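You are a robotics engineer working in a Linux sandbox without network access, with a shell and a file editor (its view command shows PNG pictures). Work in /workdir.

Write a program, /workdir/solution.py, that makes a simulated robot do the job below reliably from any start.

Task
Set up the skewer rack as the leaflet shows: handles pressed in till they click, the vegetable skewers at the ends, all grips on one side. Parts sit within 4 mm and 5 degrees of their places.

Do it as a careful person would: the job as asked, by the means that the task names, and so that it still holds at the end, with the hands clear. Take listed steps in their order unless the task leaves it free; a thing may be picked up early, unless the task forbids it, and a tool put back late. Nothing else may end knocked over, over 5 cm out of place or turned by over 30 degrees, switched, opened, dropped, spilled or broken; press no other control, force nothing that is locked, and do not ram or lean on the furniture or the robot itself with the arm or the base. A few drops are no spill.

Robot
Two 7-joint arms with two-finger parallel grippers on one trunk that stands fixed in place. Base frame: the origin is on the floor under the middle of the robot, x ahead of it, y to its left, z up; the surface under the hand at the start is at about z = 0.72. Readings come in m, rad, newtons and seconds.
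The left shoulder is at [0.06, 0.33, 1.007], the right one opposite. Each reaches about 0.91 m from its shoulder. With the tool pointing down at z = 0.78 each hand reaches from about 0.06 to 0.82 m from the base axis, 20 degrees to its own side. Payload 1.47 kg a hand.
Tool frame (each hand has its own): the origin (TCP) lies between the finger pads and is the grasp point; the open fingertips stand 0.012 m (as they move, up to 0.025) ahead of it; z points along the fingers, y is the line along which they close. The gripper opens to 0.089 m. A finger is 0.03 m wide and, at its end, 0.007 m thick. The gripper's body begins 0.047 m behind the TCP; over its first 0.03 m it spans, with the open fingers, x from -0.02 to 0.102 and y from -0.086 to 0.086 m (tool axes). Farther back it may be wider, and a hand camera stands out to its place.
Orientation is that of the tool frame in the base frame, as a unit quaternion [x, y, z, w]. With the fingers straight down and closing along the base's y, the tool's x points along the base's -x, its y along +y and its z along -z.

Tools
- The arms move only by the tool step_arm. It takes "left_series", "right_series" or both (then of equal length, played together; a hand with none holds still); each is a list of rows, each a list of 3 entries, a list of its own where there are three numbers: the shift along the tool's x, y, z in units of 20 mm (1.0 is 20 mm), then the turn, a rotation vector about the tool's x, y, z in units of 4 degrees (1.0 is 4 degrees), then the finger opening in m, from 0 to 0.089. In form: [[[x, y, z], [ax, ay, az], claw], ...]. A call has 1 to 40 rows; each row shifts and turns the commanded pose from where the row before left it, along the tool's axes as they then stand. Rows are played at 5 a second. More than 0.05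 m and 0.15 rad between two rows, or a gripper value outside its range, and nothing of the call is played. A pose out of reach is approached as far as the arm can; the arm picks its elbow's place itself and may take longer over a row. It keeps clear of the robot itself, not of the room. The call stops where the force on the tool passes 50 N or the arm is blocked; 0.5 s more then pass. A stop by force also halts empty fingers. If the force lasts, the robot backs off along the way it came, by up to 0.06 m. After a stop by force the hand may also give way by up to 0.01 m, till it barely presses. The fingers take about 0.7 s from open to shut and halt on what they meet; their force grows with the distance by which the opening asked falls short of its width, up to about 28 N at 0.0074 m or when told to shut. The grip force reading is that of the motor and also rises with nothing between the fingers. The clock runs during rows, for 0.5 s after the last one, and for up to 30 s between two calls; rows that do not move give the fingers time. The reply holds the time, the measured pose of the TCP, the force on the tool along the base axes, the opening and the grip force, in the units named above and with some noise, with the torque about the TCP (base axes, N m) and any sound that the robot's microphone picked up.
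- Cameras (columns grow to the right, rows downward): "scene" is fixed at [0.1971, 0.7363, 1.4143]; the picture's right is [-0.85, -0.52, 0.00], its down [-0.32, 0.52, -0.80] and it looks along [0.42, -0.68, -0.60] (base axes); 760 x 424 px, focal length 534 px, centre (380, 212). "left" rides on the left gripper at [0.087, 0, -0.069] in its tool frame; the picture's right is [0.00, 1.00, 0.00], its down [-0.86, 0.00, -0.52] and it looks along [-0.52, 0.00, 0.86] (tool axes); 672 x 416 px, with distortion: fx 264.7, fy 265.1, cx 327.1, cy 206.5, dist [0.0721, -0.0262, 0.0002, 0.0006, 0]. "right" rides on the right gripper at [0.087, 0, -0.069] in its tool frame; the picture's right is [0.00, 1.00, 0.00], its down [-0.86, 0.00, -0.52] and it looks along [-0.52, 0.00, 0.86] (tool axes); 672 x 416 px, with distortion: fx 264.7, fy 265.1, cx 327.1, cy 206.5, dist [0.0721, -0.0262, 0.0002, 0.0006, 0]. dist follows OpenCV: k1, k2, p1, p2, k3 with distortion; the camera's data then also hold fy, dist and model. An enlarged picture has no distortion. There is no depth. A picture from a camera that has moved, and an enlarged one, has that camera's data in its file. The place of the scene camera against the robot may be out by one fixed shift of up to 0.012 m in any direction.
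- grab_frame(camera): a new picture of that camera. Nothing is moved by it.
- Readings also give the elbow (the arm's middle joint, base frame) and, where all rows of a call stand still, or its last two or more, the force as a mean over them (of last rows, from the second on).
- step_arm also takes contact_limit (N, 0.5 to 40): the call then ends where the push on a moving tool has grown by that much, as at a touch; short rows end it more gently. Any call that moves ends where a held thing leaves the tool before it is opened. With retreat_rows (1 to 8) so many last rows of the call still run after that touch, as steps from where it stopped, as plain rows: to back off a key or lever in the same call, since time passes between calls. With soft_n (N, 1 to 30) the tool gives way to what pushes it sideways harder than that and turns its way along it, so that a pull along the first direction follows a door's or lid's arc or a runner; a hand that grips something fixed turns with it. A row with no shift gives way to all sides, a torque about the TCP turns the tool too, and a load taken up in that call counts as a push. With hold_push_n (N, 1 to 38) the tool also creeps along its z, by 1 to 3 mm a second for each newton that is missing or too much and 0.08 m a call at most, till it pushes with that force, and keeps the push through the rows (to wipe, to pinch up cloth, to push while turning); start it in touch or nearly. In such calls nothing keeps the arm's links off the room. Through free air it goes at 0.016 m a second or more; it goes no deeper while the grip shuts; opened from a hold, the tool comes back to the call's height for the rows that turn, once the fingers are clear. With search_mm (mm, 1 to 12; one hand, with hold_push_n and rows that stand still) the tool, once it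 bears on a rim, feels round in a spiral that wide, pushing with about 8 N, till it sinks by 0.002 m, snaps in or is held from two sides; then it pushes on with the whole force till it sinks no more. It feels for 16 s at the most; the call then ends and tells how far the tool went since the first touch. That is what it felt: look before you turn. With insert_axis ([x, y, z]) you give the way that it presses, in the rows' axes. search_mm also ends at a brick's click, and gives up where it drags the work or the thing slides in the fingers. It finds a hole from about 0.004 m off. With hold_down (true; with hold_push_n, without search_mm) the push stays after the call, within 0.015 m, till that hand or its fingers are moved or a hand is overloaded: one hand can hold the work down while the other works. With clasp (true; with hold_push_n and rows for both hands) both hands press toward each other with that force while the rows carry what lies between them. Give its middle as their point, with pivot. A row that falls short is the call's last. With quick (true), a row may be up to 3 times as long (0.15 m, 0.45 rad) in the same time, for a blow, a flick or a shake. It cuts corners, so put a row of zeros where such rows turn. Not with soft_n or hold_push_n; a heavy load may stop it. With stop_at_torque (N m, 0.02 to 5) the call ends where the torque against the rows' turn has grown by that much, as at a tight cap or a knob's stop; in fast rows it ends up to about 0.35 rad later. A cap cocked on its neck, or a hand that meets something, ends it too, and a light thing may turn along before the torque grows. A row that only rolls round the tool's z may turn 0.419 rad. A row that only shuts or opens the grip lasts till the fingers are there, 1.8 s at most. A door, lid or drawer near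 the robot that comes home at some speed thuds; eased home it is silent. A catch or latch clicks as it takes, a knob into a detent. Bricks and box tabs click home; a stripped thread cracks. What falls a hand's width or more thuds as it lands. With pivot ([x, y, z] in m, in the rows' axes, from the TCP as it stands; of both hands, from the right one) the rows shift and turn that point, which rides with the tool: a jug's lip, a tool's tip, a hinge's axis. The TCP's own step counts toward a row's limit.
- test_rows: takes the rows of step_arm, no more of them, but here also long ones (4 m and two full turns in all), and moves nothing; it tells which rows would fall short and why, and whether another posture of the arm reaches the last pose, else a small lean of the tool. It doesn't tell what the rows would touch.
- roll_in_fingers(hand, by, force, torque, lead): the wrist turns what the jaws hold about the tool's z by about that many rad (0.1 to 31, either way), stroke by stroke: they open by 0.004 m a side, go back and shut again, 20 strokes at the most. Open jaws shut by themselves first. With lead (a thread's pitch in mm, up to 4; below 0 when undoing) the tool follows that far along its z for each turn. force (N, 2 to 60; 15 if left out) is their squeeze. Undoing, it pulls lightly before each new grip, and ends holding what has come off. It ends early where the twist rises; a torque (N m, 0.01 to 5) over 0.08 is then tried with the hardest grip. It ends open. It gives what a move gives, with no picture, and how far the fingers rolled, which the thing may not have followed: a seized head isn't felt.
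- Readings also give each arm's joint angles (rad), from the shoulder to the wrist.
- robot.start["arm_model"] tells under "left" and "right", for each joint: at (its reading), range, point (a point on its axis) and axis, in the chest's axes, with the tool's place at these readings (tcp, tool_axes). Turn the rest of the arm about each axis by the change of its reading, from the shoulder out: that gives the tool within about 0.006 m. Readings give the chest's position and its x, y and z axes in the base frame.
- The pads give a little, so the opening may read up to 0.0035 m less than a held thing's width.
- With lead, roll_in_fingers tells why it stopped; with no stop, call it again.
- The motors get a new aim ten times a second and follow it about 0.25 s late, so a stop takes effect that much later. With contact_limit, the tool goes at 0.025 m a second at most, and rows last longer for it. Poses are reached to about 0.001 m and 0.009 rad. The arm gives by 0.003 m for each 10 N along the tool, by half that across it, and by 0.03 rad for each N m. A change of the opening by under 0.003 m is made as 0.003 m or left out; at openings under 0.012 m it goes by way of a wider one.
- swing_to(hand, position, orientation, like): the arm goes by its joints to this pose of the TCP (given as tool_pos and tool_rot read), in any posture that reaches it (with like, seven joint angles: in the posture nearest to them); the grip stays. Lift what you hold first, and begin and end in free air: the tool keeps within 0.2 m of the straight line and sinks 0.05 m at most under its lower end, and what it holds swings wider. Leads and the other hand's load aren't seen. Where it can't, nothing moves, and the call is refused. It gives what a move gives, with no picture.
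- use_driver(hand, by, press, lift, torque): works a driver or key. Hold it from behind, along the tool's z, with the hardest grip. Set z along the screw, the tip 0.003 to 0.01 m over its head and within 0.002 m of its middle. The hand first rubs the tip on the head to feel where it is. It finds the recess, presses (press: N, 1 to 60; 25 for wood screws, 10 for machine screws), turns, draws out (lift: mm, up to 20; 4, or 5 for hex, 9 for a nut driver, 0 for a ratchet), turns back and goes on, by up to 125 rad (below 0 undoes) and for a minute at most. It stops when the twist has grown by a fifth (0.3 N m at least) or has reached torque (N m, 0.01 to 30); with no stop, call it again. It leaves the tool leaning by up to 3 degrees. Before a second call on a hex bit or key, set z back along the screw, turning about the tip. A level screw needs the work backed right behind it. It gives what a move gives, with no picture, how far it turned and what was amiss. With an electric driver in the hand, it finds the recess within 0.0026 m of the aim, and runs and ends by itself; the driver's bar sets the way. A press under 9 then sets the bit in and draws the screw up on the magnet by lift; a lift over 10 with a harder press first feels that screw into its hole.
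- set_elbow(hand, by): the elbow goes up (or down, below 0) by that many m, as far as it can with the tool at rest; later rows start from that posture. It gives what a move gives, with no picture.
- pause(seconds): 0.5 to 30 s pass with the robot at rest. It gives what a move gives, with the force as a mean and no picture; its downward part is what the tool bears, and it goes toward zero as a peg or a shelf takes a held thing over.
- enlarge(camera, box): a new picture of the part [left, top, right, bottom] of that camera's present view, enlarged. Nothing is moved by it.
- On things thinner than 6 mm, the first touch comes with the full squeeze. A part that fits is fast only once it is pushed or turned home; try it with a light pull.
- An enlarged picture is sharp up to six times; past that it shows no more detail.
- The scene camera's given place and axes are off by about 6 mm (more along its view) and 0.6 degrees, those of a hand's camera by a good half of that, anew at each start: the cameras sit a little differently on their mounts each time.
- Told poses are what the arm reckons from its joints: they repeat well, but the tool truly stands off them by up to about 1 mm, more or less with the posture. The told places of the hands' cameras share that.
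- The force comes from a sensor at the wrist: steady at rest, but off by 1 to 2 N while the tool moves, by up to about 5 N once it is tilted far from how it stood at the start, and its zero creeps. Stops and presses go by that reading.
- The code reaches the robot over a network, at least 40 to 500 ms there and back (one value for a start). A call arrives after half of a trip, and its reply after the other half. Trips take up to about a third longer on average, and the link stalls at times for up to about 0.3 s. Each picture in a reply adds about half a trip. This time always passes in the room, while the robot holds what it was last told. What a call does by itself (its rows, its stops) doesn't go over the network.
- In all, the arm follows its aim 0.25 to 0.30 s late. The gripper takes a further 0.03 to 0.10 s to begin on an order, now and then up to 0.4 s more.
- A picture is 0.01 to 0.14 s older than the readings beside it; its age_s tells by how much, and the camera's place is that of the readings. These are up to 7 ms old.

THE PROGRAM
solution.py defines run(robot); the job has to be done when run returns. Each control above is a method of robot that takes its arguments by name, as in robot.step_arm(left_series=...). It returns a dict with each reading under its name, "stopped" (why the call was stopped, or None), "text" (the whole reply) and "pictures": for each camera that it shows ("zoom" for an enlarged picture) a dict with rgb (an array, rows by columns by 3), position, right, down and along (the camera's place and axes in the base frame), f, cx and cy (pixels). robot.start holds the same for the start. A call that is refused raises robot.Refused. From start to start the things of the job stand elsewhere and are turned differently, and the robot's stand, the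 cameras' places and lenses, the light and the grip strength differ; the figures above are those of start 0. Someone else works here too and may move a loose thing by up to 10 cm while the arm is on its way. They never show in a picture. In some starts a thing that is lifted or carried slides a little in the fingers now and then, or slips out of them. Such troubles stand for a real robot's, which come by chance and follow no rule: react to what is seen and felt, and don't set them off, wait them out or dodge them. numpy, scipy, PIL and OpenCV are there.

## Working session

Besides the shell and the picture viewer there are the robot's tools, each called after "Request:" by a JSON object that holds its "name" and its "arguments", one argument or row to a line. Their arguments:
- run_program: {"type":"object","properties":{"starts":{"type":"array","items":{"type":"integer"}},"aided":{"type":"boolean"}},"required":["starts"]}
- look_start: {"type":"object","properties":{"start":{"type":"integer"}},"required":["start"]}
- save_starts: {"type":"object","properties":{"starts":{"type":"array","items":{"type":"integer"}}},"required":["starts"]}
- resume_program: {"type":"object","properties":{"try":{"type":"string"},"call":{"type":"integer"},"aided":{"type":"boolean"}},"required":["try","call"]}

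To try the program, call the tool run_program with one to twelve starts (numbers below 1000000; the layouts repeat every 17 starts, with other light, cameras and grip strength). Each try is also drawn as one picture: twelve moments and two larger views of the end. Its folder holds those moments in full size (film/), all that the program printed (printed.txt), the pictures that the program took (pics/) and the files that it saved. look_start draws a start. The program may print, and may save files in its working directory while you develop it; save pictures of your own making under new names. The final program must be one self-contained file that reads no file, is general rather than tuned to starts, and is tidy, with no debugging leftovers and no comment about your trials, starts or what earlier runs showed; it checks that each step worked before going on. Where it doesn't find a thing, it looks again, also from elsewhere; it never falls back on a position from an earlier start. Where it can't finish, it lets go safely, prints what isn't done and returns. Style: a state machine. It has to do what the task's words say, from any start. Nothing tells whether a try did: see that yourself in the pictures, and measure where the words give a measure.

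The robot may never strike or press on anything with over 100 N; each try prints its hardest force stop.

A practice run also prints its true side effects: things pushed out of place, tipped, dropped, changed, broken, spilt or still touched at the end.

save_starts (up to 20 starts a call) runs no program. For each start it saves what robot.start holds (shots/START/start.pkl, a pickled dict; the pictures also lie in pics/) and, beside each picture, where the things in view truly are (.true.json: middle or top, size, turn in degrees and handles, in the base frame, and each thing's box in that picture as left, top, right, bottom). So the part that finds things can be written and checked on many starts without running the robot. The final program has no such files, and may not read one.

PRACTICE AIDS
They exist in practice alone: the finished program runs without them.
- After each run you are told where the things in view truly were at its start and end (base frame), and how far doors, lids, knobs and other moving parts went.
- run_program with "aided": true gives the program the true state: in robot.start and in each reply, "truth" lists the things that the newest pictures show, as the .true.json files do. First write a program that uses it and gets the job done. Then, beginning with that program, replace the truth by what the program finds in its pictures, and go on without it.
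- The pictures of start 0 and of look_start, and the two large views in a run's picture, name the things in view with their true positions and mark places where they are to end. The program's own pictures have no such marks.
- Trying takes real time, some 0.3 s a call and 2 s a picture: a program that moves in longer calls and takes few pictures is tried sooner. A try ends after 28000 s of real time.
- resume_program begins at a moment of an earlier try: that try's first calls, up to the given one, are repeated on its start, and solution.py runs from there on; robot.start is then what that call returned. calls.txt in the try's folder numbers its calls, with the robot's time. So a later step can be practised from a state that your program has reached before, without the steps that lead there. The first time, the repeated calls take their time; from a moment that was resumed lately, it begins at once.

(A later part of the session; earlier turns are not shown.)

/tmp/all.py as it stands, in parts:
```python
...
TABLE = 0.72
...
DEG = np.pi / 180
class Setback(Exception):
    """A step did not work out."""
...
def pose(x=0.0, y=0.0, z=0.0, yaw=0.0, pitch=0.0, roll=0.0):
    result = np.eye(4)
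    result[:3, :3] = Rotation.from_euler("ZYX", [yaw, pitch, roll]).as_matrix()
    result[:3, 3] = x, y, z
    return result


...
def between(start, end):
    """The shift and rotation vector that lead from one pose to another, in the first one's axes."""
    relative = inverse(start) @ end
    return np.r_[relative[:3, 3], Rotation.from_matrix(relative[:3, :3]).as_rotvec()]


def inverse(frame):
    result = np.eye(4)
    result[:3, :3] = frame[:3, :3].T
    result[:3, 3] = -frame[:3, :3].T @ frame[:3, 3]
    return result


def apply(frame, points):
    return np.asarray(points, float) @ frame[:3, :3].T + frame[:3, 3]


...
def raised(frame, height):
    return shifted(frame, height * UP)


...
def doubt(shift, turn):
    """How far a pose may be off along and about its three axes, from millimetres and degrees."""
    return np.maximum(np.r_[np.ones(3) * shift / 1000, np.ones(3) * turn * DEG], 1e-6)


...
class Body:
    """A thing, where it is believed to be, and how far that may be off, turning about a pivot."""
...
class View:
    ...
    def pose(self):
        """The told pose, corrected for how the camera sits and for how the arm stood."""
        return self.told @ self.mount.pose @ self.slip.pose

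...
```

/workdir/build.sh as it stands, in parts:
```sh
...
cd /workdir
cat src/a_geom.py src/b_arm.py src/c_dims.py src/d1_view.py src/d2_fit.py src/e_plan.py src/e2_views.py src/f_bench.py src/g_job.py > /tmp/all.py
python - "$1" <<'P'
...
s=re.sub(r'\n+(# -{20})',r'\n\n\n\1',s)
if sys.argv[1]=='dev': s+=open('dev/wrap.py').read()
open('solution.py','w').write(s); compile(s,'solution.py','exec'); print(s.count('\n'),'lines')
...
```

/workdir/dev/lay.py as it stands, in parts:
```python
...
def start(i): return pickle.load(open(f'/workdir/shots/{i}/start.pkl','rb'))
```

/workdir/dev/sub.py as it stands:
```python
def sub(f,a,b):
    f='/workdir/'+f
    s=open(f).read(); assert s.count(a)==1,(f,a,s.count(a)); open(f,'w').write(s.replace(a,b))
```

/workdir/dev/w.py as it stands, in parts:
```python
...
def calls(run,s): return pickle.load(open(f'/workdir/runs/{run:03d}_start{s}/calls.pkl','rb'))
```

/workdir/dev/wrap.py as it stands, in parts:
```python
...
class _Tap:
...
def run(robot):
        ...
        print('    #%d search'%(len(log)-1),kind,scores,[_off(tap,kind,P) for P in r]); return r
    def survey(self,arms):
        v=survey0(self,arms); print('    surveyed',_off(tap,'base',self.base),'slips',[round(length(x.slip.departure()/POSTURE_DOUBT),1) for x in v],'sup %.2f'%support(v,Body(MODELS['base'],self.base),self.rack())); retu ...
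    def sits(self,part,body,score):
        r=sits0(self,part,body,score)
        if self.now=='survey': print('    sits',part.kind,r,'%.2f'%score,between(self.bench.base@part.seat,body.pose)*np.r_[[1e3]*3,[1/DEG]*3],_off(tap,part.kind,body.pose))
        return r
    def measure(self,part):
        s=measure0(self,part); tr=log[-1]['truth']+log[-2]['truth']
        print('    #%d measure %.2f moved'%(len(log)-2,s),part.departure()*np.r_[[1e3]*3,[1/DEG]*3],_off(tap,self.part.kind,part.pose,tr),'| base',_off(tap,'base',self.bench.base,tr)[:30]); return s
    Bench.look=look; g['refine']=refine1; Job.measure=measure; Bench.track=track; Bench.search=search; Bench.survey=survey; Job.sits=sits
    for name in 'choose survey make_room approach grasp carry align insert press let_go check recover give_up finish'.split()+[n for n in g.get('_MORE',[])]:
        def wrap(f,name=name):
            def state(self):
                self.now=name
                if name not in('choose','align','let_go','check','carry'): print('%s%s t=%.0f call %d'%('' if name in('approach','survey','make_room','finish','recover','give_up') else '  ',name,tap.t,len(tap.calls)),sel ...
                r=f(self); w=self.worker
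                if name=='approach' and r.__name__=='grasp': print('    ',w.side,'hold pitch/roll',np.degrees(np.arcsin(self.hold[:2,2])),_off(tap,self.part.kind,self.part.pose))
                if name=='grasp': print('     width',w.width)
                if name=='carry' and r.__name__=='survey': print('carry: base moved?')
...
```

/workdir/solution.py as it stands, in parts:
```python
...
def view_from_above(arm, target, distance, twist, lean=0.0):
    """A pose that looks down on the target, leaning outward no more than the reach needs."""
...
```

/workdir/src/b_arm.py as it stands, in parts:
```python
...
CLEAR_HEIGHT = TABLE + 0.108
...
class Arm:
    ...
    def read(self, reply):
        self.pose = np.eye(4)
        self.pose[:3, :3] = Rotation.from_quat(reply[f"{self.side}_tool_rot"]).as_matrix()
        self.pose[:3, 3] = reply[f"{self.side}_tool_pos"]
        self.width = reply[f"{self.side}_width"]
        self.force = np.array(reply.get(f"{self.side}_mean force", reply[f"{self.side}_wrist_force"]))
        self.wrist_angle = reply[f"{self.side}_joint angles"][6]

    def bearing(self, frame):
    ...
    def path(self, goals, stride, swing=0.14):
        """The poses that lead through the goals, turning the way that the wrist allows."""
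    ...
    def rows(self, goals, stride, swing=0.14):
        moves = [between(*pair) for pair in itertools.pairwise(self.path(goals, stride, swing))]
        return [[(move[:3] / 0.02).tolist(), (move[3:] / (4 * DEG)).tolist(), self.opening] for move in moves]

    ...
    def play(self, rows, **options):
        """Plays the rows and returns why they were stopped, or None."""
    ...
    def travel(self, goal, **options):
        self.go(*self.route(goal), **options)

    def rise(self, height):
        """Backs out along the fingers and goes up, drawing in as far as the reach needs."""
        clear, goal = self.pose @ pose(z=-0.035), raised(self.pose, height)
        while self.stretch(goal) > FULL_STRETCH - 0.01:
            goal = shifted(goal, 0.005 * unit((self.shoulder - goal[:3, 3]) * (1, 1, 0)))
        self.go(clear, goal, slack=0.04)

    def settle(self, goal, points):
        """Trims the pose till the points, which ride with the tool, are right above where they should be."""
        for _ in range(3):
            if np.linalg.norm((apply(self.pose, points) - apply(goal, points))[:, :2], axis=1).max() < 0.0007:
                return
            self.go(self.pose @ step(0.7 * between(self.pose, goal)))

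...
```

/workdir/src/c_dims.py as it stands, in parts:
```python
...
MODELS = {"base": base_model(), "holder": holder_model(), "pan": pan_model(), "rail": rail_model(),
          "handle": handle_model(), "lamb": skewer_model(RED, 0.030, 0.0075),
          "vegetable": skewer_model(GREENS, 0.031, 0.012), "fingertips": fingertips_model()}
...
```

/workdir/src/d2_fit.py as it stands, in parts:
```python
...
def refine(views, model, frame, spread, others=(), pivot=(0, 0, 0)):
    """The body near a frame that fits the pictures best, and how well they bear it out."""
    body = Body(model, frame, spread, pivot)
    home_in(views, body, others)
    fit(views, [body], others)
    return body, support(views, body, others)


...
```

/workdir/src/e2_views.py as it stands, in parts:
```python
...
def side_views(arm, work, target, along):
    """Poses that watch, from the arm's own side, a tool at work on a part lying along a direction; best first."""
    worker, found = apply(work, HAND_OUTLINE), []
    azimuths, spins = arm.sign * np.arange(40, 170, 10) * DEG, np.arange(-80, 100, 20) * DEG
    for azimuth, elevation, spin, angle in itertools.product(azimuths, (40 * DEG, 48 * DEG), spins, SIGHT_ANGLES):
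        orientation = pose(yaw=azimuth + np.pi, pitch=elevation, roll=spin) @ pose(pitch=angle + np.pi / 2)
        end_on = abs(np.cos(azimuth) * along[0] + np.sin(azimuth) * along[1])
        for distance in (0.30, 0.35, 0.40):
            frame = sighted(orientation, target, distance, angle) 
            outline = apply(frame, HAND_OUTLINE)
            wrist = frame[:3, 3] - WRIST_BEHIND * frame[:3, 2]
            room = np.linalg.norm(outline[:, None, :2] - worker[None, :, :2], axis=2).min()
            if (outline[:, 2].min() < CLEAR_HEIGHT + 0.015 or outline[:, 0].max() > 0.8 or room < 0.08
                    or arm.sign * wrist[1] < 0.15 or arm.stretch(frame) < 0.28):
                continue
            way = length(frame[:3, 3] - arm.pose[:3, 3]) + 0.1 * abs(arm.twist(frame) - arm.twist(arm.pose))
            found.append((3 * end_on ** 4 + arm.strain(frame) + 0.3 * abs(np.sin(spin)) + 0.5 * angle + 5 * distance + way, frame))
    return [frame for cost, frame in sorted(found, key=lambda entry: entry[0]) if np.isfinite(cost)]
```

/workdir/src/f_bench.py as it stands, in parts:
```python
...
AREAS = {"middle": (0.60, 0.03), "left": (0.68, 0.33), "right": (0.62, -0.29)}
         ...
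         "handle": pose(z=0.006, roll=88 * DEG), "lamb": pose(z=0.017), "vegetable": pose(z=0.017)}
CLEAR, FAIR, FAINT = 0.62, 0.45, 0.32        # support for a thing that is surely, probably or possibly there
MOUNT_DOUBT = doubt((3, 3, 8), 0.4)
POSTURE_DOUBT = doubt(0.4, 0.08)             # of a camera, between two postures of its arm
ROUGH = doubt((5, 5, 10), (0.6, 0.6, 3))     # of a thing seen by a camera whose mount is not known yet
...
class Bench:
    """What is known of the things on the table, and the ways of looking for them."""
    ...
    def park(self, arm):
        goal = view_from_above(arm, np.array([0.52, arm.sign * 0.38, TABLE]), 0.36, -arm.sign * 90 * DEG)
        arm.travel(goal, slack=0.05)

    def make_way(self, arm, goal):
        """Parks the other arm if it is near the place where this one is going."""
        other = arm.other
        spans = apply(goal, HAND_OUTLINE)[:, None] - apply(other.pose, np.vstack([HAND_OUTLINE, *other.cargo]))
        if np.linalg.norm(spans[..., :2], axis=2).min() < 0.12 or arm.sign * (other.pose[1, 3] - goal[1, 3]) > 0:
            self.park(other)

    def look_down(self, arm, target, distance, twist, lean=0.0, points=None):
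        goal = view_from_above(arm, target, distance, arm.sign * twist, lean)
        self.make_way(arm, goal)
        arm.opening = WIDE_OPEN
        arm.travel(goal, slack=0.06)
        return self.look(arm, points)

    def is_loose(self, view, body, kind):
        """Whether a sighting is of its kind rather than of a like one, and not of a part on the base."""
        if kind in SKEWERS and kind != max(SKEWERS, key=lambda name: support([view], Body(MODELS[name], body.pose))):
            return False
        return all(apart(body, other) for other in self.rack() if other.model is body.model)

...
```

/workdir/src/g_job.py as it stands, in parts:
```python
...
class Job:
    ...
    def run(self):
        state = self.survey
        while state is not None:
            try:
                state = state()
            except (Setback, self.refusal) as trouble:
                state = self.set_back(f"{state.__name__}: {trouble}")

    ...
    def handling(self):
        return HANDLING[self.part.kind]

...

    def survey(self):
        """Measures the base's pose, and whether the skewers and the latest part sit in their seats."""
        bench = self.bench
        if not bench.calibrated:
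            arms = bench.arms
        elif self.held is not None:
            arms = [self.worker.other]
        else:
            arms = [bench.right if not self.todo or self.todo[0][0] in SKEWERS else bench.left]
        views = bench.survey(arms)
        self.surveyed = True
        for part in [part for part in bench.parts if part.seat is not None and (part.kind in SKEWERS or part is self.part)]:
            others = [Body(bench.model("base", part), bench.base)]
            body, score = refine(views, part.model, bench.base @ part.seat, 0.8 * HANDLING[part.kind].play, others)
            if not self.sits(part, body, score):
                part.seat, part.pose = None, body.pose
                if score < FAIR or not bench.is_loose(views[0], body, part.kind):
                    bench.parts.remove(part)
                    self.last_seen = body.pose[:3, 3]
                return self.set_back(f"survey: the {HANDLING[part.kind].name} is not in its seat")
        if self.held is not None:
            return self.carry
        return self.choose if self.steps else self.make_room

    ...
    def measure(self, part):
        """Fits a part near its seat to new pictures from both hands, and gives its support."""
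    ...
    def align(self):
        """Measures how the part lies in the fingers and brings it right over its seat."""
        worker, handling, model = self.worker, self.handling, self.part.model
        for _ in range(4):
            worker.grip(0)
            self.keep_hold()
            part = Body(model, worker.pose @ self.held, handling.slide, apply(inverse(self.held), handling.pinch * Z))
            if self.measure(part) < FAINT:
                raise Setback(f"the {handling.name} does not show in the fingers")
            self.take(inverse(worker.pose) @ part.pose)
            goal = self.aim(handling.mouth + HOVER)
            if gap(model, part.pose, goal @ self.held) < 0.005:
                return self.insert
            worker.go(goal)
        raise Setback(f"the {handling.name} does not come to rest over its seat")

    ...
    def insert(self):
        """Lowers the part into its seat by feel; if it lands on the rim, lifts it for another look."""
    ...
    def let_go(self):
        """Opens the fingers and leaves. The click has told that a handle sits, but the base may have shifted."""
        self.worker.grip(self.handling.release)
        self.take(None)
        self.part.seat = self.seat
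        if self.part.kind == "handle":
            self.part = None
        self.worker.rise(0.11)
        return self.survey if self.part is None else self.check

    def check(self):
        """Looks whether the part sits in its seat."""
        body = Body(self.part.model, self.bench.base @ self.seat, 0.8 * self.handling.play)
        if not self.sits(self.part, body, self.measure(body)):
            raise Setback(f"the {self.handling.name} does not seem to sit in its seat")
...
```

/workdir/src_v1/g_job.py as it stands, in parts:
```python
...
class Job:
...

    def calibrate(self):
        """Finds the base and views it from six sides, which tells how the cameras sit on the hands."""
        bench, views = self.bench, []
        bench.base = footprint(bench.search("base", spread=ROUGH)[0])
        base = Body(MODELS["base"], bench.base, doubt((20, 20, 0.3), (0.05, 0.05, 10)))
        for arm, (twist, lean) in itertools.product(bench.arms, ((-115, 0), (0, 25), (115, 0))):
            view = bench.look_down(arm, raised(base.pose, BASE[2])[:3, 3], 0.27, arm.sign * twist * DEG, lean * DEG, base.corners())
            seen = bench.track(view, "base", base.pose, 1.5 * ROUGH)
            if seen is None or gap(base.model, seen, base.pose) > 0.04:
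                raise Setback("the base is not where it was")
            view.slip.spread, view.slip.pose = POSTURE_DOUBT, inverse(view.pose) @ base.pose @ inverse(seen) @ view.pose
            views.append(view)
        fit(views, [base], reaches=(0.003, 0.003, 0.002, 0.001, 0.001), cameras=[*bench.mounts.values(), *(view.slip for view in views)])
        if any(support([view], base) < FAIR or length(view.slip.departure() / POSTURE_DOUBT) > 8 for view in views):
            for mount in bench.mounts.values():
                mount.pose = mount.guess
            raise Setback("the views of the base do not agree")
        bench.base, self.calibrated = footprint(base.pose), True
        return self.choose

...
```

View /workdir/start0/pics/000_scene.png

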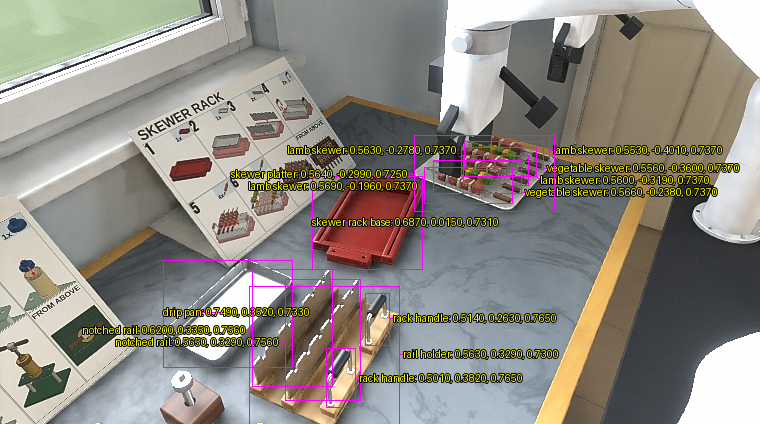

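```bash
cd /workdir; ls runs | tail -30; ls runs/016_start64; cat dev/data.py; grep -n -A12 DROP runs/016_start64/out.txt | cut -c1-220 | head -40; grep -n -B3 -A25 DROP runs/016_start53/out.txt | cut -c1-200; cat dev/mb.py
```

```text
013_start36
013_start40
013_start42
013_start43
013_start44
013_start45
013_start46
014_start35
014_start36
014_start45
014_start47
014_start48
014_start49
014_start50
014_start51
014_start56
014_start63
015_start3
016_start52
016_start53
016_start54
016_start55
016_start57
016_start58
016_start59
016_start60
016_start61
016_start62
016_start64
016_start65
calls.pkl
calls.txt
film
film.png
log.pkl
out.txt
pics
printed.txt
solution.py
import pickle,glob,re,os,numpy as np
from PIL import Image
def load(run,start='*'):
    d=glob.glob(f'/workdir/runs/{run:03d}_start{start}')[0]
    log=pickle.load(open(d+'/log.pkl','rb'))
    fs=sorted([f for f in glob.glob(d+'/pics/*.png') if not os.path.basename(f).startswith('000')],key=lambda f:int(os.path.basename(f).split('_')[0]))
    assert len(fs)==len(log),(len(fs),len(log))
    for e,f in zip(log,fs): e['file']=f
    return log
def rgb(e): return np.array(Image.open(e['file']).convert('RGB'))
45:    DROP rail from [0.697, 0.384, 0.726] tool [0.67, 0.352, 0.884] [([0.566, 0.02, 0.758], -139.0, 0), ([0.695, 0.384, 0.756], -98.0, 4)]
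46-survey t=145 call 90 
47-    #30 search base [0.75, 0.74, 0.73, 0.75] ['err [-1.2 -0.7  0.5] yaw -0.4 tilt 0.2/0']
48-    #31 track base [0.73] err [-0.3 -0.  -0.2] yaw -0.2 tilt 0.2/0
49-    #32 track base [0.74] err [ 0.1  0.2 -0.1] yaw -0.2 tilt 0.4/0
50-    #33 track base [0.73] err [0.2 0.4 0.2] yaw 0.0 tilt 0.1/0
51-    surveyed err [-0.1  0.1  0. ] yaw -0.1 tilt 0.0/0 slips [0.5, 0.3, 0.6] sup 0.83
52-    #34 search rail [0.09, 0.59, 0.12, 0.27] ['err [ -1.5 -29.5  97.4] yaw -0.1 tilt 89.9/4']
53-approach t=171 call 101 rail
54-approach: no arm can take the rail to its seat
55-recover t=171 call 101 
56-survey t=171 call 101 
57-    #35 search base [0.76, 0.75, 0.67, 0.76] ['err [-1.4 -0.4  0.6] yaw -0.4 tilt 0.2/0']
101-      STOPPED stopped in row 14 (right hand): the held thing left the tool; the commanded pose is now the measured one t 390.6 call 206 [[0.5165, -0.0778, 0.8546]]
102-carry: the right arm stopped: stopped in row 14 (right hand): the held thing left the tool; the commanded pose is now the measured one
103-recover t=391 call 206 
104:    DROP lamb from [0.558, -0.298, 0.737] tool [0.516, -0.078, 0.855] [([0.592, -0.021, 0.778], -32.0, 0), ([0.581, -0.168, 0.732], 102.0, 180), ([0.654, -0.418, 0.737], -88.0, 0), ([0.65, -0.336,
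105-survey t=397 call 212 
106-    #63 search base [0.56, 0.42, 0.26, 0.58] ['err [ 0.  -0.2 -0.5] yaw 0.2 tilt 0.3/0']
107-    #64 track base [0.62, 0.6, 0.49, 0.43] err [ 0.7 -1.3 -1.2] yaw 0.3 tilt 0.4/0
108-    #65 track base [0.64] err [ 1.2 -0.3  0. ] yaw 0.4 tilt 0.2/0
109-    #66 track base [0.63] err [ 0.8 -0.8 -0.1] yaw 0.4 tilt 0.2/0
110-    surveyed err [ 0.9 -0.8  0. ] yaw 0.5 tilt 0.0/0 slips [0.4, 0.6, 0.5] sup 0.77
111-    sits lamb True 0.66 [ 0.4  2.4  1.9 -0.4  0.  -1. ] err [0.7 1.3 1.9] yaw 0.5 tilt 0.4/0
112-approach t=428 call 222 lamb
113-    #67 track lamb [0.71] err [-0.8  0.8 -0.1] yaw 0.2 tilt 0.2/0
114-    #68 track lamb [0.68] err [-0.1  0.6 -0.5] yaw 0.3 tilt 0.1/0
115-     right hold pitch/roll [ 0. -0.] err [ 0.   0.9 -0. ] yaw 0.4 tilt 0.0/0
116-  grasp t=435 call 226 
117-     width 0.0104
118-    #69 track base [0.57, 0.59, 0.57, 0.38] err [ 0.6 -0.5 -0.2] yaw 0.4 tilt 0.1/0
119-    #70 measure 0.61 moved [ 0.7 -0.   0.8 -0.   0.  -0. ] err [0.2 0.  1.1] yaw 0.4 tilt 0.3/0 | base err [ 0.9 -0.8  0. ] yaw 0.5 t
120-  insert t=456 call 238 
121-     height 1.3 push [0.  0.  1.1] -> let_go
122-    #72 measure 0.70 moved [ 0.3  0.1  1.2  0.9 -0.5  0.5] err [1.3 1.  2. ] yaw 1.1 tilt 1.0/0 | base err [ 0.9 -0.8  0. ] yaw 0.5 t
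123-    #74 search lamb [0.8, 0.54, 0.51, 0.53, 0.62] ['err [-1.2  1.2  4.9] yaw -0.2 tilt 0.0/180', 'err [-1.7  1.3 -0.2] yaw -0.6 tilt 0.2/0']
124-approach t=472 call 248 lamb
125-    #75 track lamb [0.76] err [-0.8  1.5  4.7] yaw 0.4 tilt 0.0/180
126-    #76 track lamb [0.71] err [-0.1  1.4  4.3] yaw 0.8 tilt 0.0/180
127-     right hold pitch/roll [ 0. -0.] err [-0.6  1.8  5. ] yaw 0.9 tilt 0.0/180
128-  grasp t=479 call 252 
129-     width 0.0104
# replay Job.measure on logged picture pairs
import sys; sys.path.insert(0,'/workdir/dev')
from w import *
import w
def pairs(run,s,tags=('align',)):
    L=load(run,s); i=0
    while i<len(L)-1:
        if L[i]['tag'] in tags and L[i+1]['tag']==L[i]['tag'] and L[i]['side']!=L[i]['worker']: yield i,L[i],L[i+1]; i+=2
        else: i+=1
def replay(e,f,slide=None,cls=None):
    job=(cls or Job).__new__(cls or Job); b=job.bench=mkbench(e); V={x['side']:mkview(x) for x in(e,f)}
    b.look=lambda arm,points=None:V[arm.side]
    job.worker=getattr(b,e['worker']); job.held=e['held']; job.seat=e['seat']; job.surveyed=False
    job.part=min((p for p in b.parts if p.kind==e['kind']),key=lambda p:length(p.pose-e['part']))
    h=job.handling
    part=Body(job.part.model,job.worker.pose@job.held,h.slide if slide is None else slide,apply(inverse(job.held),h.pinch*Z))
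    s=job.measure(part)
    return job,part,s,V[e['side']],V[f['side']]
if __name__=='__main__':
    ims=[]
    for i,e,f in pairs(16,54):
        if i in(35,86):
            job,part,s,side,top=replay(e,f); print(i,s,part.departure()*MM,side.slip.departure()*MM,top.slip.departure()*MM)
            for v in(side,top):
                v.raw=(255*(v.raw/255.)**0.6).astype(np.uint8); ims.append(draw(v,[part,Body(MODELS['base'],e['base'])],S=3,crop=part.corners()))
    sheet(ims,cols=4)
```

```bash
cd /workdir; cp -r src src_v2; cat > /tmp/e1.py <<'E'
import sys; sys.path.insert(0,'/workdir/dev')
from sub import sub
sub('src/e2_views.py',"distance, angle) \n","distance, angle)\n")
sub('src/f_bench.py','''    def is_loose(self, view, body, kind):''','''    def sight_fingers(self, arm):
        """Tells where a camera sits on its hand from how it sees the fingertips, over three backgrounds."""
        views = []
        for twist in (-30, -60, -90):
            view = self.look_down(arm, np.r_[AREAS[arm.side], TABLE] - 0.1 * X, 0.36, twist * DEG)
            view.told, view.hands = inverse(arm.pose) @ view.told, []
            views.append(view)
        tips, score = refine(views, MODELS["fingertips"], pose(), doubt(3, 0))
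        if score > FAIR:
            lens = views[0].told
            self.mounts[arm] = Body(None, inverse(tips.pose @ lens) @ lens, doubt(0.3, 0.4), apply(inverse(lens), 0.003 * Z))

    def is_loose(self, view, body, kind):''')
sub('src/g_job.py','''        state = self.survey
        while''','''        state = self.calibrate
        while''')
sub('src/g_job.py','''    def survey(self):
        """Measures the base''','''    def calibrate(self):
        for arm in self.bench.arms:
            self.bench.sight_fingers(arm)
        return self.survey

    def survey(self):
        """Measures the base''')
sub('src/g_job.py','''if self.measure(part) < FAINT:
                raise Setback(f"the {handling.name} does not show''','''if self.measure(part) < TRACE:
                raise Setback(f"the {handling.name} does not show''')
sub('src/f_bench.py','''CLEAR, FAIR, FAINT = 0.62, 0.45, 0.32        # support for a thing that is surely, probably or possibly there
''','''CLEAR, FAIR, FAINT = 0.62, 0.45, 0.32        # support for a thing that is surely, probably or possibly there
TRACE = 0.24                                 # support for a thing that the fingers feel
''')
sub('src/b_arm.py','''        self.wrist_angle = reply[f"{self.side}_joint angles"][6]
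''','''        self.wrist_bend, self.wrist_angle = reply[f"{self.side}_joint angles"][5:]
''')
sub('src/b_arm.py','''    def settle(self, goal, points):''','''    def unwind(self):
        """Swings an arm whose wrist has flipped over back to its posture at the start."""
        self.play(self.rows([raised(self.pose, max(0.0, CLEAR_HEIGHT + 0.1 - self.pose[2, 3]))], 0.04))
        position, orientation, like = (np.asarray(self.robot.start[f"{self.side}_{name}"]).tolist()
                                       for name in ("tool_pos", "tool_rot", "joint angles"))
        self.read(self.robot.swing_to(hand=self.side, position=position, orientation=orientation, like=like))

    def settle(self, goal, points):''')
sub('src/g_job.py','''            worker.rise(0.11)
        return self.survey

    def give_up''','''            worker.rise(0.11)
        for arm in self.bench.arms:
            if arm.wrist_bend < 0 and not len(arm.cargo):
                arm.unwind()
        return self.survey

    def give_up''')
sub('dev/wrap.py',"for name in 'choose survey","for name in 'calibrate choose survey")
sub('dev/wrap.py',"    def survey(self,arms):","""    fingers0=Bench.sight_fingers
    def fingers(self,arm):
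        scores.clear(); fingers0(self,arm); print('    fingers',arm.side,scores,between(np.eye(4),self.mounts[arm].pose)[:3]*1e3)
    Bench.sight_fingers=fingers
    def survey(self,arms):""")
E
python /tmp/e1.py; ./build.sh dev; python dev/lint.py
python - <<'E'
import sys; sys.path.insert(0,'/workdir/dev')
from w import *
np.set_printoptions(precision=2)
for s in (54,57):
    C=calls(16,s)
    for i,(n,k,r) in enumerate(C):
        if 'left_joint angles' in r and r['left_joint angles'][5]<0.15: print(s,i+1,n,r['t'],r['left_joint angles'],r['left_tool_pos'],r.get('stopped')); 
        
E
```

```text
1640 lines
undefined set()
unused {None}
attrs never read set()
attrs never set set()
long lines [359, 423, 462, 652, 705, 765, 946, 999, 1088, 1100, 1140, 1149, 1240, 1318, 1449] 1542
54 359 step_arm 573.0 [1.92, -1.091, -1.56, 2.611, 0.688, -0.34, -2.347] [0.5204, 0.1299, 0.8874] None
54 360 step_arm 574.7 [1.92, -1.089, -1.56, 2.611, 0.688, -0.339, -2.347] [0.5206, 0.1302, 0.8874] None
54 361 step_arm 578.4 [1.92, -1.089, -1.56, 2.611, 0.688, -0.339, -2.347] [0.5206, 0.1303, 0.8874] None
54 363 step_arm 581.9 [1.92, -1.089, -1.56, 2.611, 0.688, -0.339, -2.347] [0.5206, 0.1302, 0.8874] None
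54 364 step_arm 582.8 [1.92, -1.089, -1.56, 2.611, 0.688, -0.339, -2.347] [0.5206, 0.1302, 0.8874] None
54 367 step_arm 584.6 [1.92, -1.089, -1.56, 2.611, 0.688, -0.339, -2.347] [0.5206, 0.1302, 0.8874] None
54 368 step_arm 585.7 [1.92, -1.089, -1.56, 2.611, 0.688, -0.339, -2.347] [0.5206, 0.1302, 0.8874] None
54 369 step_arm 586.8 [1.92, -1.089, -1.56, 2.611, 0.688, -0.339, -2.347] [0.5206, 0.1302, 0.8874] None
54 370 step_arm 587.8 [1.92, -1.089, -1.56, 2.611, 0.688, -0.339, -2.347] [0.5206, 0.1302, 0.8874] None
54 371 step_arm 590.5 [1.92, -1.089, -1.56, 2.611, 0.688, -0.339, -2.347] [0.5206, 0.1302, 0.8874] stopped in row 10 (right hand): the force on the tool changed by as much as was asked; the commanded pose now lies on the row's line, as far along as the tool got
54 372 step_arm 591.6 [1.92, -1.089, -1.56, 2.611, 0.688, -0.339, -2.347] [0.5206, 0.1302, 0.8874] None
54 373 step_arm 593.1 [1.92, -1.089, -1.56, 2.611, 0.688, -0.339, -2.347] [0.5206, 0.1301, 0.8874] None
54 376 step_arm 596.8 [1.92, -1.089, -1.56, 2.611, 0.688, -0.339, -2.346] [0.5206, 0.1301, 0.8874] None
54 378 step_arm 598.4 [1.92, -1.089, -1.56, 2.611, 0.686, -0.339, -2.346] [0.5206, 0.1303, 0.8874] None
54 380 step_arm 599.8 [1.92, -1.089, -1.56, 2.611, 0.686, -0.339, -2.346] [0.5206, 0.1302, 0.8874] None
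54 381 step_arm 602.1 [1.92, -1.089, -1.56, 2.611, 0.686, -0.339, -2.346] [0.5206, 0.1302, 0.8874] None
54 382 step_arm 603.1 [1.92, -1.089, -1.56, 2.611, 0.686, -0.339, -2.346] [0.5206, 0.1302, 0.8874] None
54 384 step_arm 605.3 [1.759, -0.826, -1.511, 2.615, 0.586, -0.003, -2.454] [0.5058, 0.1465, 0.8977] None
54 385 step_arm 607.0 [1.761, -0.826, -1.511, 2.615, 0.586, -0.003, -2.454] [0.5058, 0.1463, 0.8976] None
54 386 step_arm 611.5 [1.761, -0.826, -1.511, 2.615, 0.586, -0.003, -2.452] [0.5059, 0.1463, 0.8976] None
54 388 step_arm 616.0 [1.761, -0.826, -1.511, 2.615, 0.586, -0.003, -2.452] [0.5058, 0.1463, 0.8976] None
54 389 step_arm 617.7 [1.761, -0.826, -1.511, 2.615, 0.586, -0.003, -2.452] [0.5058, 0.1463, 0.8976] None
54 392 step_arm 619.5 [1.761, -0.826, -1.511, 2.615, 0.586, -0.003, -2.452] [0.5058, 0.1462, 0.8976] None
54 393 step_arm 620.6 [1.761, -0.826, -1.511, 2.615, 0.586, -0.003, -2.452] [0.5058, 0.1463, 0.8976] None
54 394 step_arm 623.5 [1.761, -0.826, -1.511, 2.615, 0.586, -0.003, -2.452] [0.5058, 0.1463, 0.8976] stopped in row 11 (right hand): the force on the tool changed by as much as was asked; the commanded pose now lies on the row's line, as far along as the tool got
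54 395 step_arm 625.0 [1.761, -0.826, -1.511, 2.615, 0.586, -0.003, -2.452] [0.5058, 0.1463, 0.8976] None
54 396 step_arm 626.5 [1.761, -0.826, -1.511, 2.615, 0.586, -0.003, -2.452] [0.5058, 0.1462, 0.8976] None
54 399 step_arm 630.1 [1.761, -0.826, -1.513, 2.615, 0.586, -0.003, -2.452] [0.5059, 0.1462, 0.8976] None
54 401 step_arm 631.7 [1.761, -0.826, -1.511, 2.615, 0.586, -0.003, -2.452] [0.5058, 0.1463, 0.8976] None
54 403 step_arm 633.1 [1.761, -0.826, -1.511, 2.615, 0.586, -0.003, -2.452] [0.5058, 0.1463, 0.8976] None
54 404 step_arm 635.4 [1.761, -0.826, -1.511, 2.615, 0.586, -0.003, -2.452] [0.5058, 0.1463, 0.8976] None
54 405 step_arm 636.5 [1.761, -0.826, -1.511, 2.615, 0.586, -0.003, -2.452] [0.5058, 0.1463, 0.8976] None
54 460 step_arm 717.8 [2.445, -1.742, -1.81, 2.637, 0.03, -1.45, -1.651] [0.4921, 0.0779, 0.8538] None
54 461 step_arm 719.5 [2.443, -1.742, -1.808, 2.637, 0.03, -1.45, -1.651] [0.4922, 0.0781, 0.854] None
54 462 step_arm 723.1 [2.443, -1.742, -1.808, 2.639, 0.03, -1.449, -1.651] [0.4922, 0.0782, 0.8539] None
54 464 step_arm 728.0 [2.443, -1.742, -1.808, 2.637, 0.03, -1.45, -1.651] [0.4922, 0.0781, 0.854] None
54 465 step_arm 728.9 [2.443, -1.742, -1.808, 2.637, 0.03, -1.449, -1.651] [0.4922, 0.0781, 0.8539] None
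54 468 step_arm 730.9 [2.443, -1.742, -1.808, 2.637, 0.03, -1.45, -1.651] [0.4922, 0.0781, 0.8539] None
54 469 step_arm 733.6 [2.443, -1.742, -1.808, 2.637, 0.03, -1.449, -1.651] [0.4922, 0.0781, 0.854] stopped in row 10 (right hand): the force on the tool changed by as much as was asked; the commanded pose now lies on the row's line, as far along as the tool got
54 470 step_arm 734.7 [2.443, -1.742, -1.808, 2.637, 0.03, -1.449, -1.651] [0.4922, 0.0781, 0.854] None
54 471 step_arm 736.2 [2.443, -1.742, -1.808, 2.637, 0.03, -1.45, -1.651] [0.4921, 0.078, 0.854] None
54 474 step_arm 739.9 [2.445, -1.742, -1.808, 2.637, 0.03, -1.45, -1.649] [0.4921, 0.078, 0.854] None
54 476 step_arm 742.1 [2.443, -1.74, -1.808, 2.637, 0.03, -1.449, -1.649] [0.4922, 0.0781, 0.854] None
54 478 step_arm 743.5 [2.443, -1.74, -1.808, 2.637, 0.03, -1.449, -1.649] [0.4922, 0.0781, 0.854] None
54 479 step_arm 745.8 [2.443, -1.74, -1.808, 2.637, 0.03, -1.45, -1.649] [0.4921, 0.0781, 0.854] None
54 480 step_arm 747.1 [2.443, -1.74, -1.808, 2.637, 0.03, -1.449, -1.649] [0.4921, 0.0781, 0.854] None
54 482 step_arm 753.6 [2.295, -1.346, -1.15, 2.225, 1.806, -1.306, 0.428] [0.4413, 0.1546, 0.9372] None
54 483 step_arm 755.3 [2.297, -1.346, -1.15, 2.225, 1.806, -1.306, 0.428] [0.4414, 0.1546, 0.9371] None
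54 484 step_arm 759.8 [2.295, -1.346, -1.15, 2.225, 1.806, -1.306, 0.428] [0.4414, 0.1547, 0.9371] None
54 486 step_arm 764.9 [2.295, -1.346, -1.15, 2.225, 1.806, -1.306, 0.428] [0.4414, 0.1547, 0.9371] None
54 487 step_arm 765.8 [2.295, -1.346, -1.15, 2.225, 1.806, -1.306, 0.428] [0.4414, 0.1546, 0.9371] None
54 490 step_arm 767.7 [2.295, -1.346, -1.15, 2.225, 1.806, -1.306, 0.428] [0.4414, 0.1546, 0.9371] None
54 491 step_arm 768.8 [2.295, -1.346, -1.15, 2.225, 1.806, -1.306, 0.428] [0.4414, 0.1547, 0.9371] None
54 492 step_arm 771.6 [2.295, -1.346, -1.15, 2.225, 1.806, -1.306, 0.428] [0.4414, 0.1546, 0.9371] stopped in row 10 (right hand): the force on the tool changed by as much as was asked; the commanded pose now lies on the row's line, as far along as the tool got
54 493 step_arm 772.7 [2.295, -1.346, -1.15, 2.225, 1.806, -1.306, 0.428] [0.4414, 0.1546, 0.9371] None
54 494 step_arm 774.2 [2.297, -1.346, -1.15, 2.225, 1.806, -1.304, 0.428] [0.4413, 0.1546, 0.9371] None
54 497 step_arm 778.2 [2.297, -1.346, -1.15, 2.225, 1.808, -1.304, 0.428] [0.4414, 0.1546, 0.9371] None
54 498 step_arm 783.1 [3.06, -1.058, -1.55, 1.189, 2.025, -1.569, -2.344] [0.5075, 0.0496, 0.9983] None
54 499 step_arm 784.1 [3.067, -1.059, -1.55, 1.175, 2.021, -1.574, -2.356] [0.5086, 0.0492, 0.9993] None
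54 500 step_arm 785.2 [3.067, -1.059, -1.55, 1.176, 2.021, -1.574, -2.356] [0.5086, 0.0491, 0.9992] None
54 501 step_arm 786.4 [3.056, -1.093, -1.489, 1.192, 1.962, -1.6, -2.356] [0.5101, 0.0504, 1.001] None
54 502 step_arm 787.5 [3.06, -1.056, -1.545, 1.176, 2.016, -1.571, -2.398] [0.511, 0.0506, 1.0017] None
54 503 step_arm 788.6 [3.061, -1.058, -1.545, 1.175, 2.016, -1.573, -2.398] [0.5109, 0.0504, 1.0017] None
54 504 step_arm 789.7 [3.06, -1.03, -1.583, 1.164, 2.056, -1.548, -2.438] [0.5128, 0.0512, 1.0036] None
54 505 step_arm 790.8 [3.06, -1.061, -1.536, 1.166, 2.005, -1.576, -2.44] [0.5136, 0.0518, 1.0042] None
54 506 step_arm 791.8 [3.06, -1.059, -1.536, 1.166, 2.005, -1.576, -2.44] [0.5137, 0.0518, 1.0043] None
54 507 step_arm 792.9 [3.058, -1.093, -1.482, 1.168, 1.955, -1.604, -2.445] [0.5156, 0.0524, 1.0056] None
54 508 step_arm 794.1 [3.063, -1.056, -1.543, 1.147, 2.014, -1.573, -2.485] [0.5165, 0.0523, 1.0062] None
54 509 step_arm 795.2 [3.065, -1.056, -1.543, 1.147, 2.012, -1.573, -2.485] [0.5162, 0.0521, 1.006] None
54 510 step_arm 796.3 [3.058, -1.03, -1.574, 1.15, 2.044, -1.55, -2.515] [0.5177, 0.0531, 1.0076] None
54 511 step_arm 797.4 [3.065, -1.058, -1.536, 1.138, 2.005, -1.578, -2.52] [0.5182, 0.0527, 1.0086] None
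54 512 step_arm 798.4 [3.065, -1.056, -1.536, 1.14, 2.005, -1.578, -2.52] [0.5182, 0.0526, 1.0086] None
54 513 step_arm 799.5 [3.061, -1.068, -1.517, 1.138, 1.988, -1.587, -2.536] [0.5195, 0.054, 1.0092] None
54 514 step_arm 800.6 [3.06, -1.052, -1.538, 1.143, 2.002, -1.569, -2.55] [0.5202, 0.0534, 1.0097] None
54 515 step_arm 801.7 [3.06, -1.052, -1.538, 1.143, 2.002, -1.569, -2.55] [0.5202, 0.0534, 1.0098] None
54 516 step_arm 802.8 [3.067, -1.068, -1.511, 1.127, 1.976, -1.59, -2.564] [0.522, 0.0542, 1.0116] None
54 517 step_arm 803.9 [3.054, -1.045, -1.541, 1.138, 2.012, -1.562, -2.585] [0.5225, 0.0548, 1.012] None
54 518 step_arm 805.0 [3.054, -1.045, -1.541, 1.138, 2.012, -1.562, -2.585] [0.5225, 0.0548, 1.0119] None
54 519 step_arm 806.0 [3.063, -1.051, -1.538, 1.124, 2.002, -1.574, -2.608] [0.5228, 0.0548, 1.0129] None
54 520 step_arm 807.1 [3.058, -1.049, -1.532, 1.127, 2.0, -1.569, -2.616] [0.5242, 0.055, 1.0142] None
54 521 step_arm 808.2 [3.058, -1.049, -1.532, 1.127, 2.0, -1.569, -2.616] [0.5242, 0.055, 1.0142] None
54 522 step_arm 809.3 [3.058, -1.051, -1.534, 1.119, 2.004, -1.571, -2.644] [0.525, 0.0563, 1.0146] None
54 523 step_arm 810.4 [3.068, -1.049, -1.536, 1.107, 1.997, -1.578, -2.656] [0.526, 0.0555, 1.0156] None
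54 524 step_arm 812.0 [2.726, -1.103, -1.412, 1.375, 1.998, -1.648, -3.063] [0.5237, 0.1735, 1.001] None
54 525 step_arm 812.9 [2.714, -1.1, -1.408, 1.393, 1.997, -1.646, -3.065] [0.5227, 0.1758, 1.0005] None
54 526 step_arm 814.0 [2.714, -1.1, -1.408, 1.393, 1.997, -1.646, -3.065] [0.5227, 0.1759, 1.0004] None
54 527 step_arm 815.4 [2.957, -1.072, -1.593, 1.089, 2.021, -1.656, -3.058] [0.5461, 0.138, 0.9961] None
54 528 step_arm 816.2 [2.997, -1.08, -1.604, 1.042, 2.007, -1.665, -3.051] [0.5492, 0.1311, 0.9947] None
54 529 step_arm 817.1 [2.96, -1.079, -1.59, 1.087, 2.014, -1.655, -3.06] [0.5472, 0.1377, 0.9937] None
54 530 step_arm 818.0 [2.923, -1.073, -1.581, 1.136, 2.016, -1.646, -3.063] [0.5453, 0.1442, 0.9924] None
57 320 step_arm 507.7 [1.97, -0.801, -2.049, 2.072, -2.658, -0.634, 0.438] [0.4786, 0.2101, 0.8972] None
57 321 step_arm 509.4 [1.97, -0.801, -2.047, 2.072, -2.658, -0.634, 0.438] [0.4787, 0.21, 0.8972] None
57 322 step_arm 513.2 [1.97, -0.801, -2.047, 2.073, -2.658, -0.634, 0.438] [0.4786, 0.2102, 0.8972] None
57 324 step_arm 518.4 [1.97, -0.801, -2.047, 2.072, -2.658, -0.634, 0.438] [0.4787, 0.2101, 0.8972] None
57 325 step_arm 519.2 [1.97, -0.801, -2.047, 2.072, -2.658, -0.634, 0.438] [0.4787, 0.2101, 0.8972] None
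57 328 step_arm 521.0 [1.97, -0.801, -2.049, 2.072, -2.658, -0.634, 0.438] [0.4787, 0.2101, 0.8972] None
57 329 step_arm 522.0 [1.97, -0.801, -2.047, 2.072, -2.658, -0.634, 0.438] [0.4787, 0.2101, 0.8972] None
57 330 step_arm 523.1 [1.97, -0.801, -2.047, 2.072, -2.658, -0.634, 0.438] [0.4787, 0.2101, 0.8972] None
57 331 step_arm 524.1 [1.97, -0.801, -2.049, 2.072, -2.658, -0.634, 0.438] [0.4787, 0.2101, 0.8972] None
57 332 step_arm 527.0 [1.97, -0.801, -2.049, 2.072, -2.658, -0.634, 0.438] [0.4786, 0.2101, 0.8972] stopped in row 11 (right hand): the force on the tool changed by as much as was asked; the commanded pose now lies on the row's line, as far along as the tool got
57 333 step_arm 528.0 [1.97, -0.801, -2.049, 2.072, -2.658, -0.634, 0.438] [0.4786, 0.2101, 0.8972] None
57 334 step_arm 529.4 [1.97, -0.801, -2.049, 2.072, -2.658, -0.634, 0.438] [0.4787, 0.21, 0.8972] None
57 337 step_arm 533.0 [1.97, -0.801, -2.049, 2.072, -2.658, -0.634, 0.438] [0.4787, 0.21, 0.8972] None
57 338 step_arm 534.6 [3.053, -0.578, -2.576, 1.333, -3.068, -1.018, 1.433] [0.5421, 0.0943, 0.9729] None
57 339 step_arm 535.5 [3.053, -0.574, -2.574, 1.335, -3.068, -1.016, 1.435] [0.5417, 0.094, 0.9738] None
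57 340 step_arm 536.5 [3.053, -0.576, -2.574, 1.333, -3.07, -1.016, 1.435] [0.5417, 0.094, 0.9737] None
57 341 step_arm 537.4 [3.053, -0.576, -2.574, 1.333, -3.068, -1.016, 1.435] [0.5417, 0.094, 0.9737] None
57 342 step_arm 538.2 [3.056, -0.578, -2.576, 1.326, -3.072, -1.019, 1.438] [0.5421, 0.0931, 0.9748] None
57 343 step_arm 539.2 [3.056, -0.578, -2.576, 1.326, -3.07, -1.019, 1.438] [0.5421, 0.0931, 0.9748] None
57 344 step_arm 540.1 [3.056, -0.572, -2.574, 1.33, -3.07, -1.021, 1.44] [0.5412, 0.0929, 0.9761] None
57 345 step_arm 540.9 [3.056, -0.574, -2.574, 1.33, -3.07, -1.021, 1.44] [0.5413, 0.0929, 0.9759] None
57 346 step_arm 542.0 [3.056, -0.574, -2.574, 1.33, -3.07, -1.021, 1.44] [0.5413, 0.0929, 0.976] None
57 347 step_arm 542.9 [3.058, -0.572, -2.574, 1.326, -3.07, -1.023, 1.442] [0.5414, 0.0927, 0.9771] None
57 348 step_arm 543.7 [3.058, -0.572, -2.574, 1.326, -3.07, -1.023, 1.442] [0.5414, 0.0927, 0.9771] None
57 349 step_arm 544.7 [3.058, -0.574, -2.574, 1.326, -3.07, -1.023, 1.442] [0.5414, 0.0927, 0.9771] None
57 350 step_arm 545.6 [3.056, -0.569, -2.574, 1.33, -3.07, -1.023, 1.443] [0.5403, 0.0923, 0.9779] None
57 351 step_arm 546.4 [3.058, -0.569, -2.574, 1.326, -3.07, -1.026, 1.443] [0.5402, 0.0924, 0.9787] None
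57 352 step_arm 547.5 [3.058, -0.569, -2.574, 1.326, -3.07, -1.026, 1.443] [0.5403, 0.0924, 0.9788] None
57 353 step_arm 548.3 [3.058, -0.569, -2.574, 1.326, -3.07, -1.026, 1.443] [0.5403, 0.0924, 0.9788] None
57 354 step_arm 549.1 [3.061, -0.572, -2.574, 1.321, -3.072, -1.03, 1.447] [0.5407, 0.0914, 0.9798] None
57 355 step_arm 550.2 [3.061, -0.571, -2.574, 1.321, -3.072, -1.03, 1.447] [0.5408, 0.0914, 0.9799] None
57 356 step_arm 551.1 [3.061, -0.571, -2.574, 1.321, -3.072, -1.03, 1.447] [0.5407, 0.0914, 0.9798] None
57 357 step_arm 552.1 [3.061, -0.567, -2.574, 1.323, -3.07, -1.03, 1.449] [0.5397, 0.0911, 0.981] None
57 358 step_arm 553.1 [3.061, -0.569, -2.574, 1.323, -3.07, -1.03, 1.449] [0.5397, 0.0911, 0.9808] None
57 359 step_arm 554.0 [3.061, -0.567, -2.574, 1.323, -3.07, -1.03, 1.449] [0.5397, 0.0911, 0.9808] None
57 360 step_arm 554.8 [3.061, -0.567, -2.574, 1.321, -3.07, -1.033, 1.449] [0.5398, 0.0908, 0.9819] None
57 361 step_arm 555.9 [3.061, -0.567, -2.574, 1.321, -3.07, -1.033, 1.449] [0.5398, 0.0909, 0.9818] None
57 362 step_arm 556.9 [3.061, -0.567, -2.574, 1.318, -3.07, -1.035, 1.45] [0.5394, 0.091, 0.9827] None
57 363 step_arm 557.7 [3.06, -0.567, -2.571, 1.318, -3.067, -1.035, 1.449] [0.5394, 0.0902, 0.9834] None
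57 364 step_arm 563.1 [3.037, -0.503, -2.794, 1.342, -3.079, -1.206, -1.562] [0.5312, 0.2125, 0.9832] None
57 365 step_arm 565.2 [2.944, -0.461, -2.651, 1.431, -3.081, -1.196, -2.231] [0.5064, 0.1952, 0.9877] None
57 366 step_arm 567.2 [3.04, -0.459, -2.859, 1.391, -3.079, -1.257, -3.046] [0.5124, 0.2411, 0.987] None
57 367 step_arm 568.2 [3.04, -0.459, -2.859, 1.391, -3.081, -1.257, -3.044] [0.5124, 0.241, 0.9869] None
57 368 step_arm 569.1 [3.046, -0.469, -2.855, 1.375, -3.077, -1.258, -3.049] [0.5152, 0.2368, 0.987] None
57 369 step_arm 569.9 [3.049, -0.483, -2.847, 1.356, -3.075, -1.26, -3.047] [0.5185, 0.2315, 0.9869] None
57 370 step_arm 570.8 [3.047, -0.483, -2.847, 1.358, -3.075, -1.258, -3.049] [0.5184, 0.2317, 0.9868] None
57 371 step_arm 571.6 [3.047, -0.483, -2.847, 1.358, -3.075, -1.258, -3.049] [0.5184, 0.2317, 0.9868] None
```

```bash
cd /workdir; cat > /tmp/e1.py <<'E'
import sys; sys.path.insert(0,'/workdir/dev')
from sub import sub
s=open('/workdir/src/b_arm.py').read()
a=s.index('    def unwind(self):'); b=s.index('    def settle(')
s=s[:a]+'''    def swing(self, goal):
        """Goes up and then, by its joints, to a pose, in a posture like the one that it started in."""
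        self.play(self.rows([raised(self.pose, max(0.0, CLEAR_HEIGHT + 0.1 - self.pose[2, 3]))], 0.04))
        self.read(self.robot.swing_to(hand=self.side, position=goal[:3, 3].tolist(),
                                      orientation=Rotation.from_matrix(goal[:3, :3]).as_quat().tolist(),
                                      like=[float(angle) for angle in self.robot.start[f"{self.side}_joint angles"]]))

'''+s[b:]
s=s.replace('''        self.wrist_bend, self.wrist_angle = reply[f"{self.side}_joint angles"][5:]
''','''        bend, self.wrist_angle = reply[f"{self.side}_joint angles"][5:]
        self.flipped = bend < 0
''')
open('/workdir/src/b_arm.py','w').write(s)
sub('src/g_job.py','''        for arm in self.bench.arms:
            if arm.wrist_bend < 0 and not len(arm.cargo):
                arm.unwind()
''','')
sub('src/f_bench.py','''        arm.travel(goal, slack=0.05)
''','''        if arm.flipped:
            arm.swing(goal)
        else:
            arm.travel(goal, slack=0.05)
''')
sub('src/f_bench.py','''        """Parks the other arm if it is near the place where this one is going."""''','''        """Parks the other arm if it is near the place where this one is going, and rights a flipped wrist."""''')
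sub('src/f_bench.py','''            self.park(other)
''','''            self.park(other)
        if arm.flipped:
            self.park(arm)
''')
E
python /tmp/e1.py; ./build.sh final; cat >> solution.py <<'E'
def run(robot):
    robot.start['left_joint angles0']=robot.start['left_joint angles']
    b=Bench(robot)
    print(b.left.flipped,b.left.pose[:3,3],b.right.pose[:3,3])
    robot.start['left_joint angles']=[0.705, -0.188, -0.225, 2.042, -0.044, 1.283, -2.644]
    s0=robot.swing_to
    def sw(**k):
        r=s0(**k); print(r['text']); return r
    robot.swing_to=sw
    b.park(b.left)
    print(b.left.flipped)
    b.left.travel(view_from_above(b.left,np.array([0.6,0.1,0.74]),0.27,-115*DEG))
    print(b.left.flipped,b.left.pose[:3,3])
E
sed -n 335,339p runs/016_start57/calls.txt | cut -c1-150
```

```text
1543 lines
335 529.5 s enlarge
336 529.6 s enlarge
337 533.0 s step_arm
338 534.6 s step_arm
339 535.5 s step_arm
```

Request:
{"name": "resume_program", "arguments": {
  "try": "016_start57",
  "call": 337,
  "aided": true
}}

```text
start 57: the program ran to its end; ended at 540 s after 3 calls; force stops 0; side effects: none; picture: runs/017_start57/film.png
truly, at the start (base frame, m): skewer rack base middle [0.663, 0.044, 0.731], turned 162.0 degrees; drip pan middle [0.757, 0.35, 0.733], turned -119.0 degrees; notched rail middle [0.496, 0.32, 0.756], turned -54.0 degrees; notched rail middle [0.541, 0.352, 0.756], turned -54.0 degrees; vegetable skewer middle [0.66, -0.189, 0.737], turned -91.0 degrees; lamb skewer middle [0.662, -0.148, 0.737], turned -93.0 degrees; lamb skewer middle [0.658, -0.23, 0.737], turned -92.0 degrees; lamb skewer middle [0.653, -0.353, 0.737], turned -93.0 degrees; lamb skewer middle [0.657, -0.271, 0.737], turned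 -91.0 degrees; vegetable skewer middle [0.655, -0.312, 0.737], turned -92.0 degrees; rack handle middle [0.414, 0.335, 0.765], turned 36.0 degrees; rack handle middle [0.484, 0.238, 0.765], turned 36.0 degrees; rail holder middle [0.495, 0.319, 0.73], turned -54.0 degrees; skewer platter middle [0.661, -0.251, 0.725], turned -92.0 degrees
truly, at the end (base frame, m): skewer rack base middle [0.628, 0.052, 0.731], turned 163.0 degrees; drip pan middle [0.628, 0.054, 0.741], turned 162.0 degrees; notched rail middle [0.607, -0.015, 0.758], turned -17.0 degrees; notched rail middle [0.65, 0.122, 0.758], turned -17.0 degrees; vegetable skewer middle [0.707, 0.016, 0.778], turned -17.0 degrees; lamb skewer middle [0.674, 0.025, 0.778], turned -17.0 degrees; lamb skewer middle [0.641, 0.035, 0.778], turned -17.0 degrees; lamb skewer middle [0.577, 0.056, 0.778], turned -17.0 degrees; lamb skewer middle [0.609, 0.046, 0.778], turned -17.0 degrees; vegetable skewer middle [0.544, 0.066, 0.778], turned -17.0 degrees; rack handle middle [0.506, 0.091, 0.767], turned -17.0 degrees; rack handle middle [0.75, 0.014, 0.767], turned -17.0 degrees; skewer platter middle [0.661, -0.251, 0.725], turned -92.0 degrees; rail holder middle [0.494, 0.319, 0.73], turned -55.0 degrees; skewer rack leaflet middle [1.009, 0.089, 0.838], turned -90.0 degrees
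True [0.4785 0.2101 0.8975] [ 0.5246 -0.3326  0.9841]
t: 537.9
left_tool_pos: [0.5254, 0.3325, 0.9844]
left_tool_rot: [0.744, -0.668, 0.001, 0.001]
left_wrist_force: [0.1, 0.6, 0.1]
left_ft_torque: [-0.1, 0.01, 0.0]
left_width: 0.0888
left_finger_force: 0.0
left_joint angles: [-0.129, -0.026, 0.122, 2.019, 0.005, 1.148, -1.471]
left_elbow: [0.1048, 0.3292, 1.3009]
right_tool_pos: [0.5245, -0.3322, 0.984]
right_tool_rot: [0.744, 0.668, 0.002, 0.0]
right_wrist_force: [0.1, -0.4, -0.1]
right_ft_torque: [0.06, 0.01, 0.02]
right_width: 0.026
right_finger_force: 0.1
right_joint angles: [1.204, -0.079, -1.183, 2.025, -0.075, 1.147, -1.408]
right_elbow: [0.1041, -0.3501, 1.301]
chest position: [0.0001, 0.0001, 1.007]
chest axes: [[1.0, 0.0, 0.0], [0.0, 1.0, 0.0], [0.0, 0.0, 1.0]]
False
False [0.589  0.0908 0.921 ]
```

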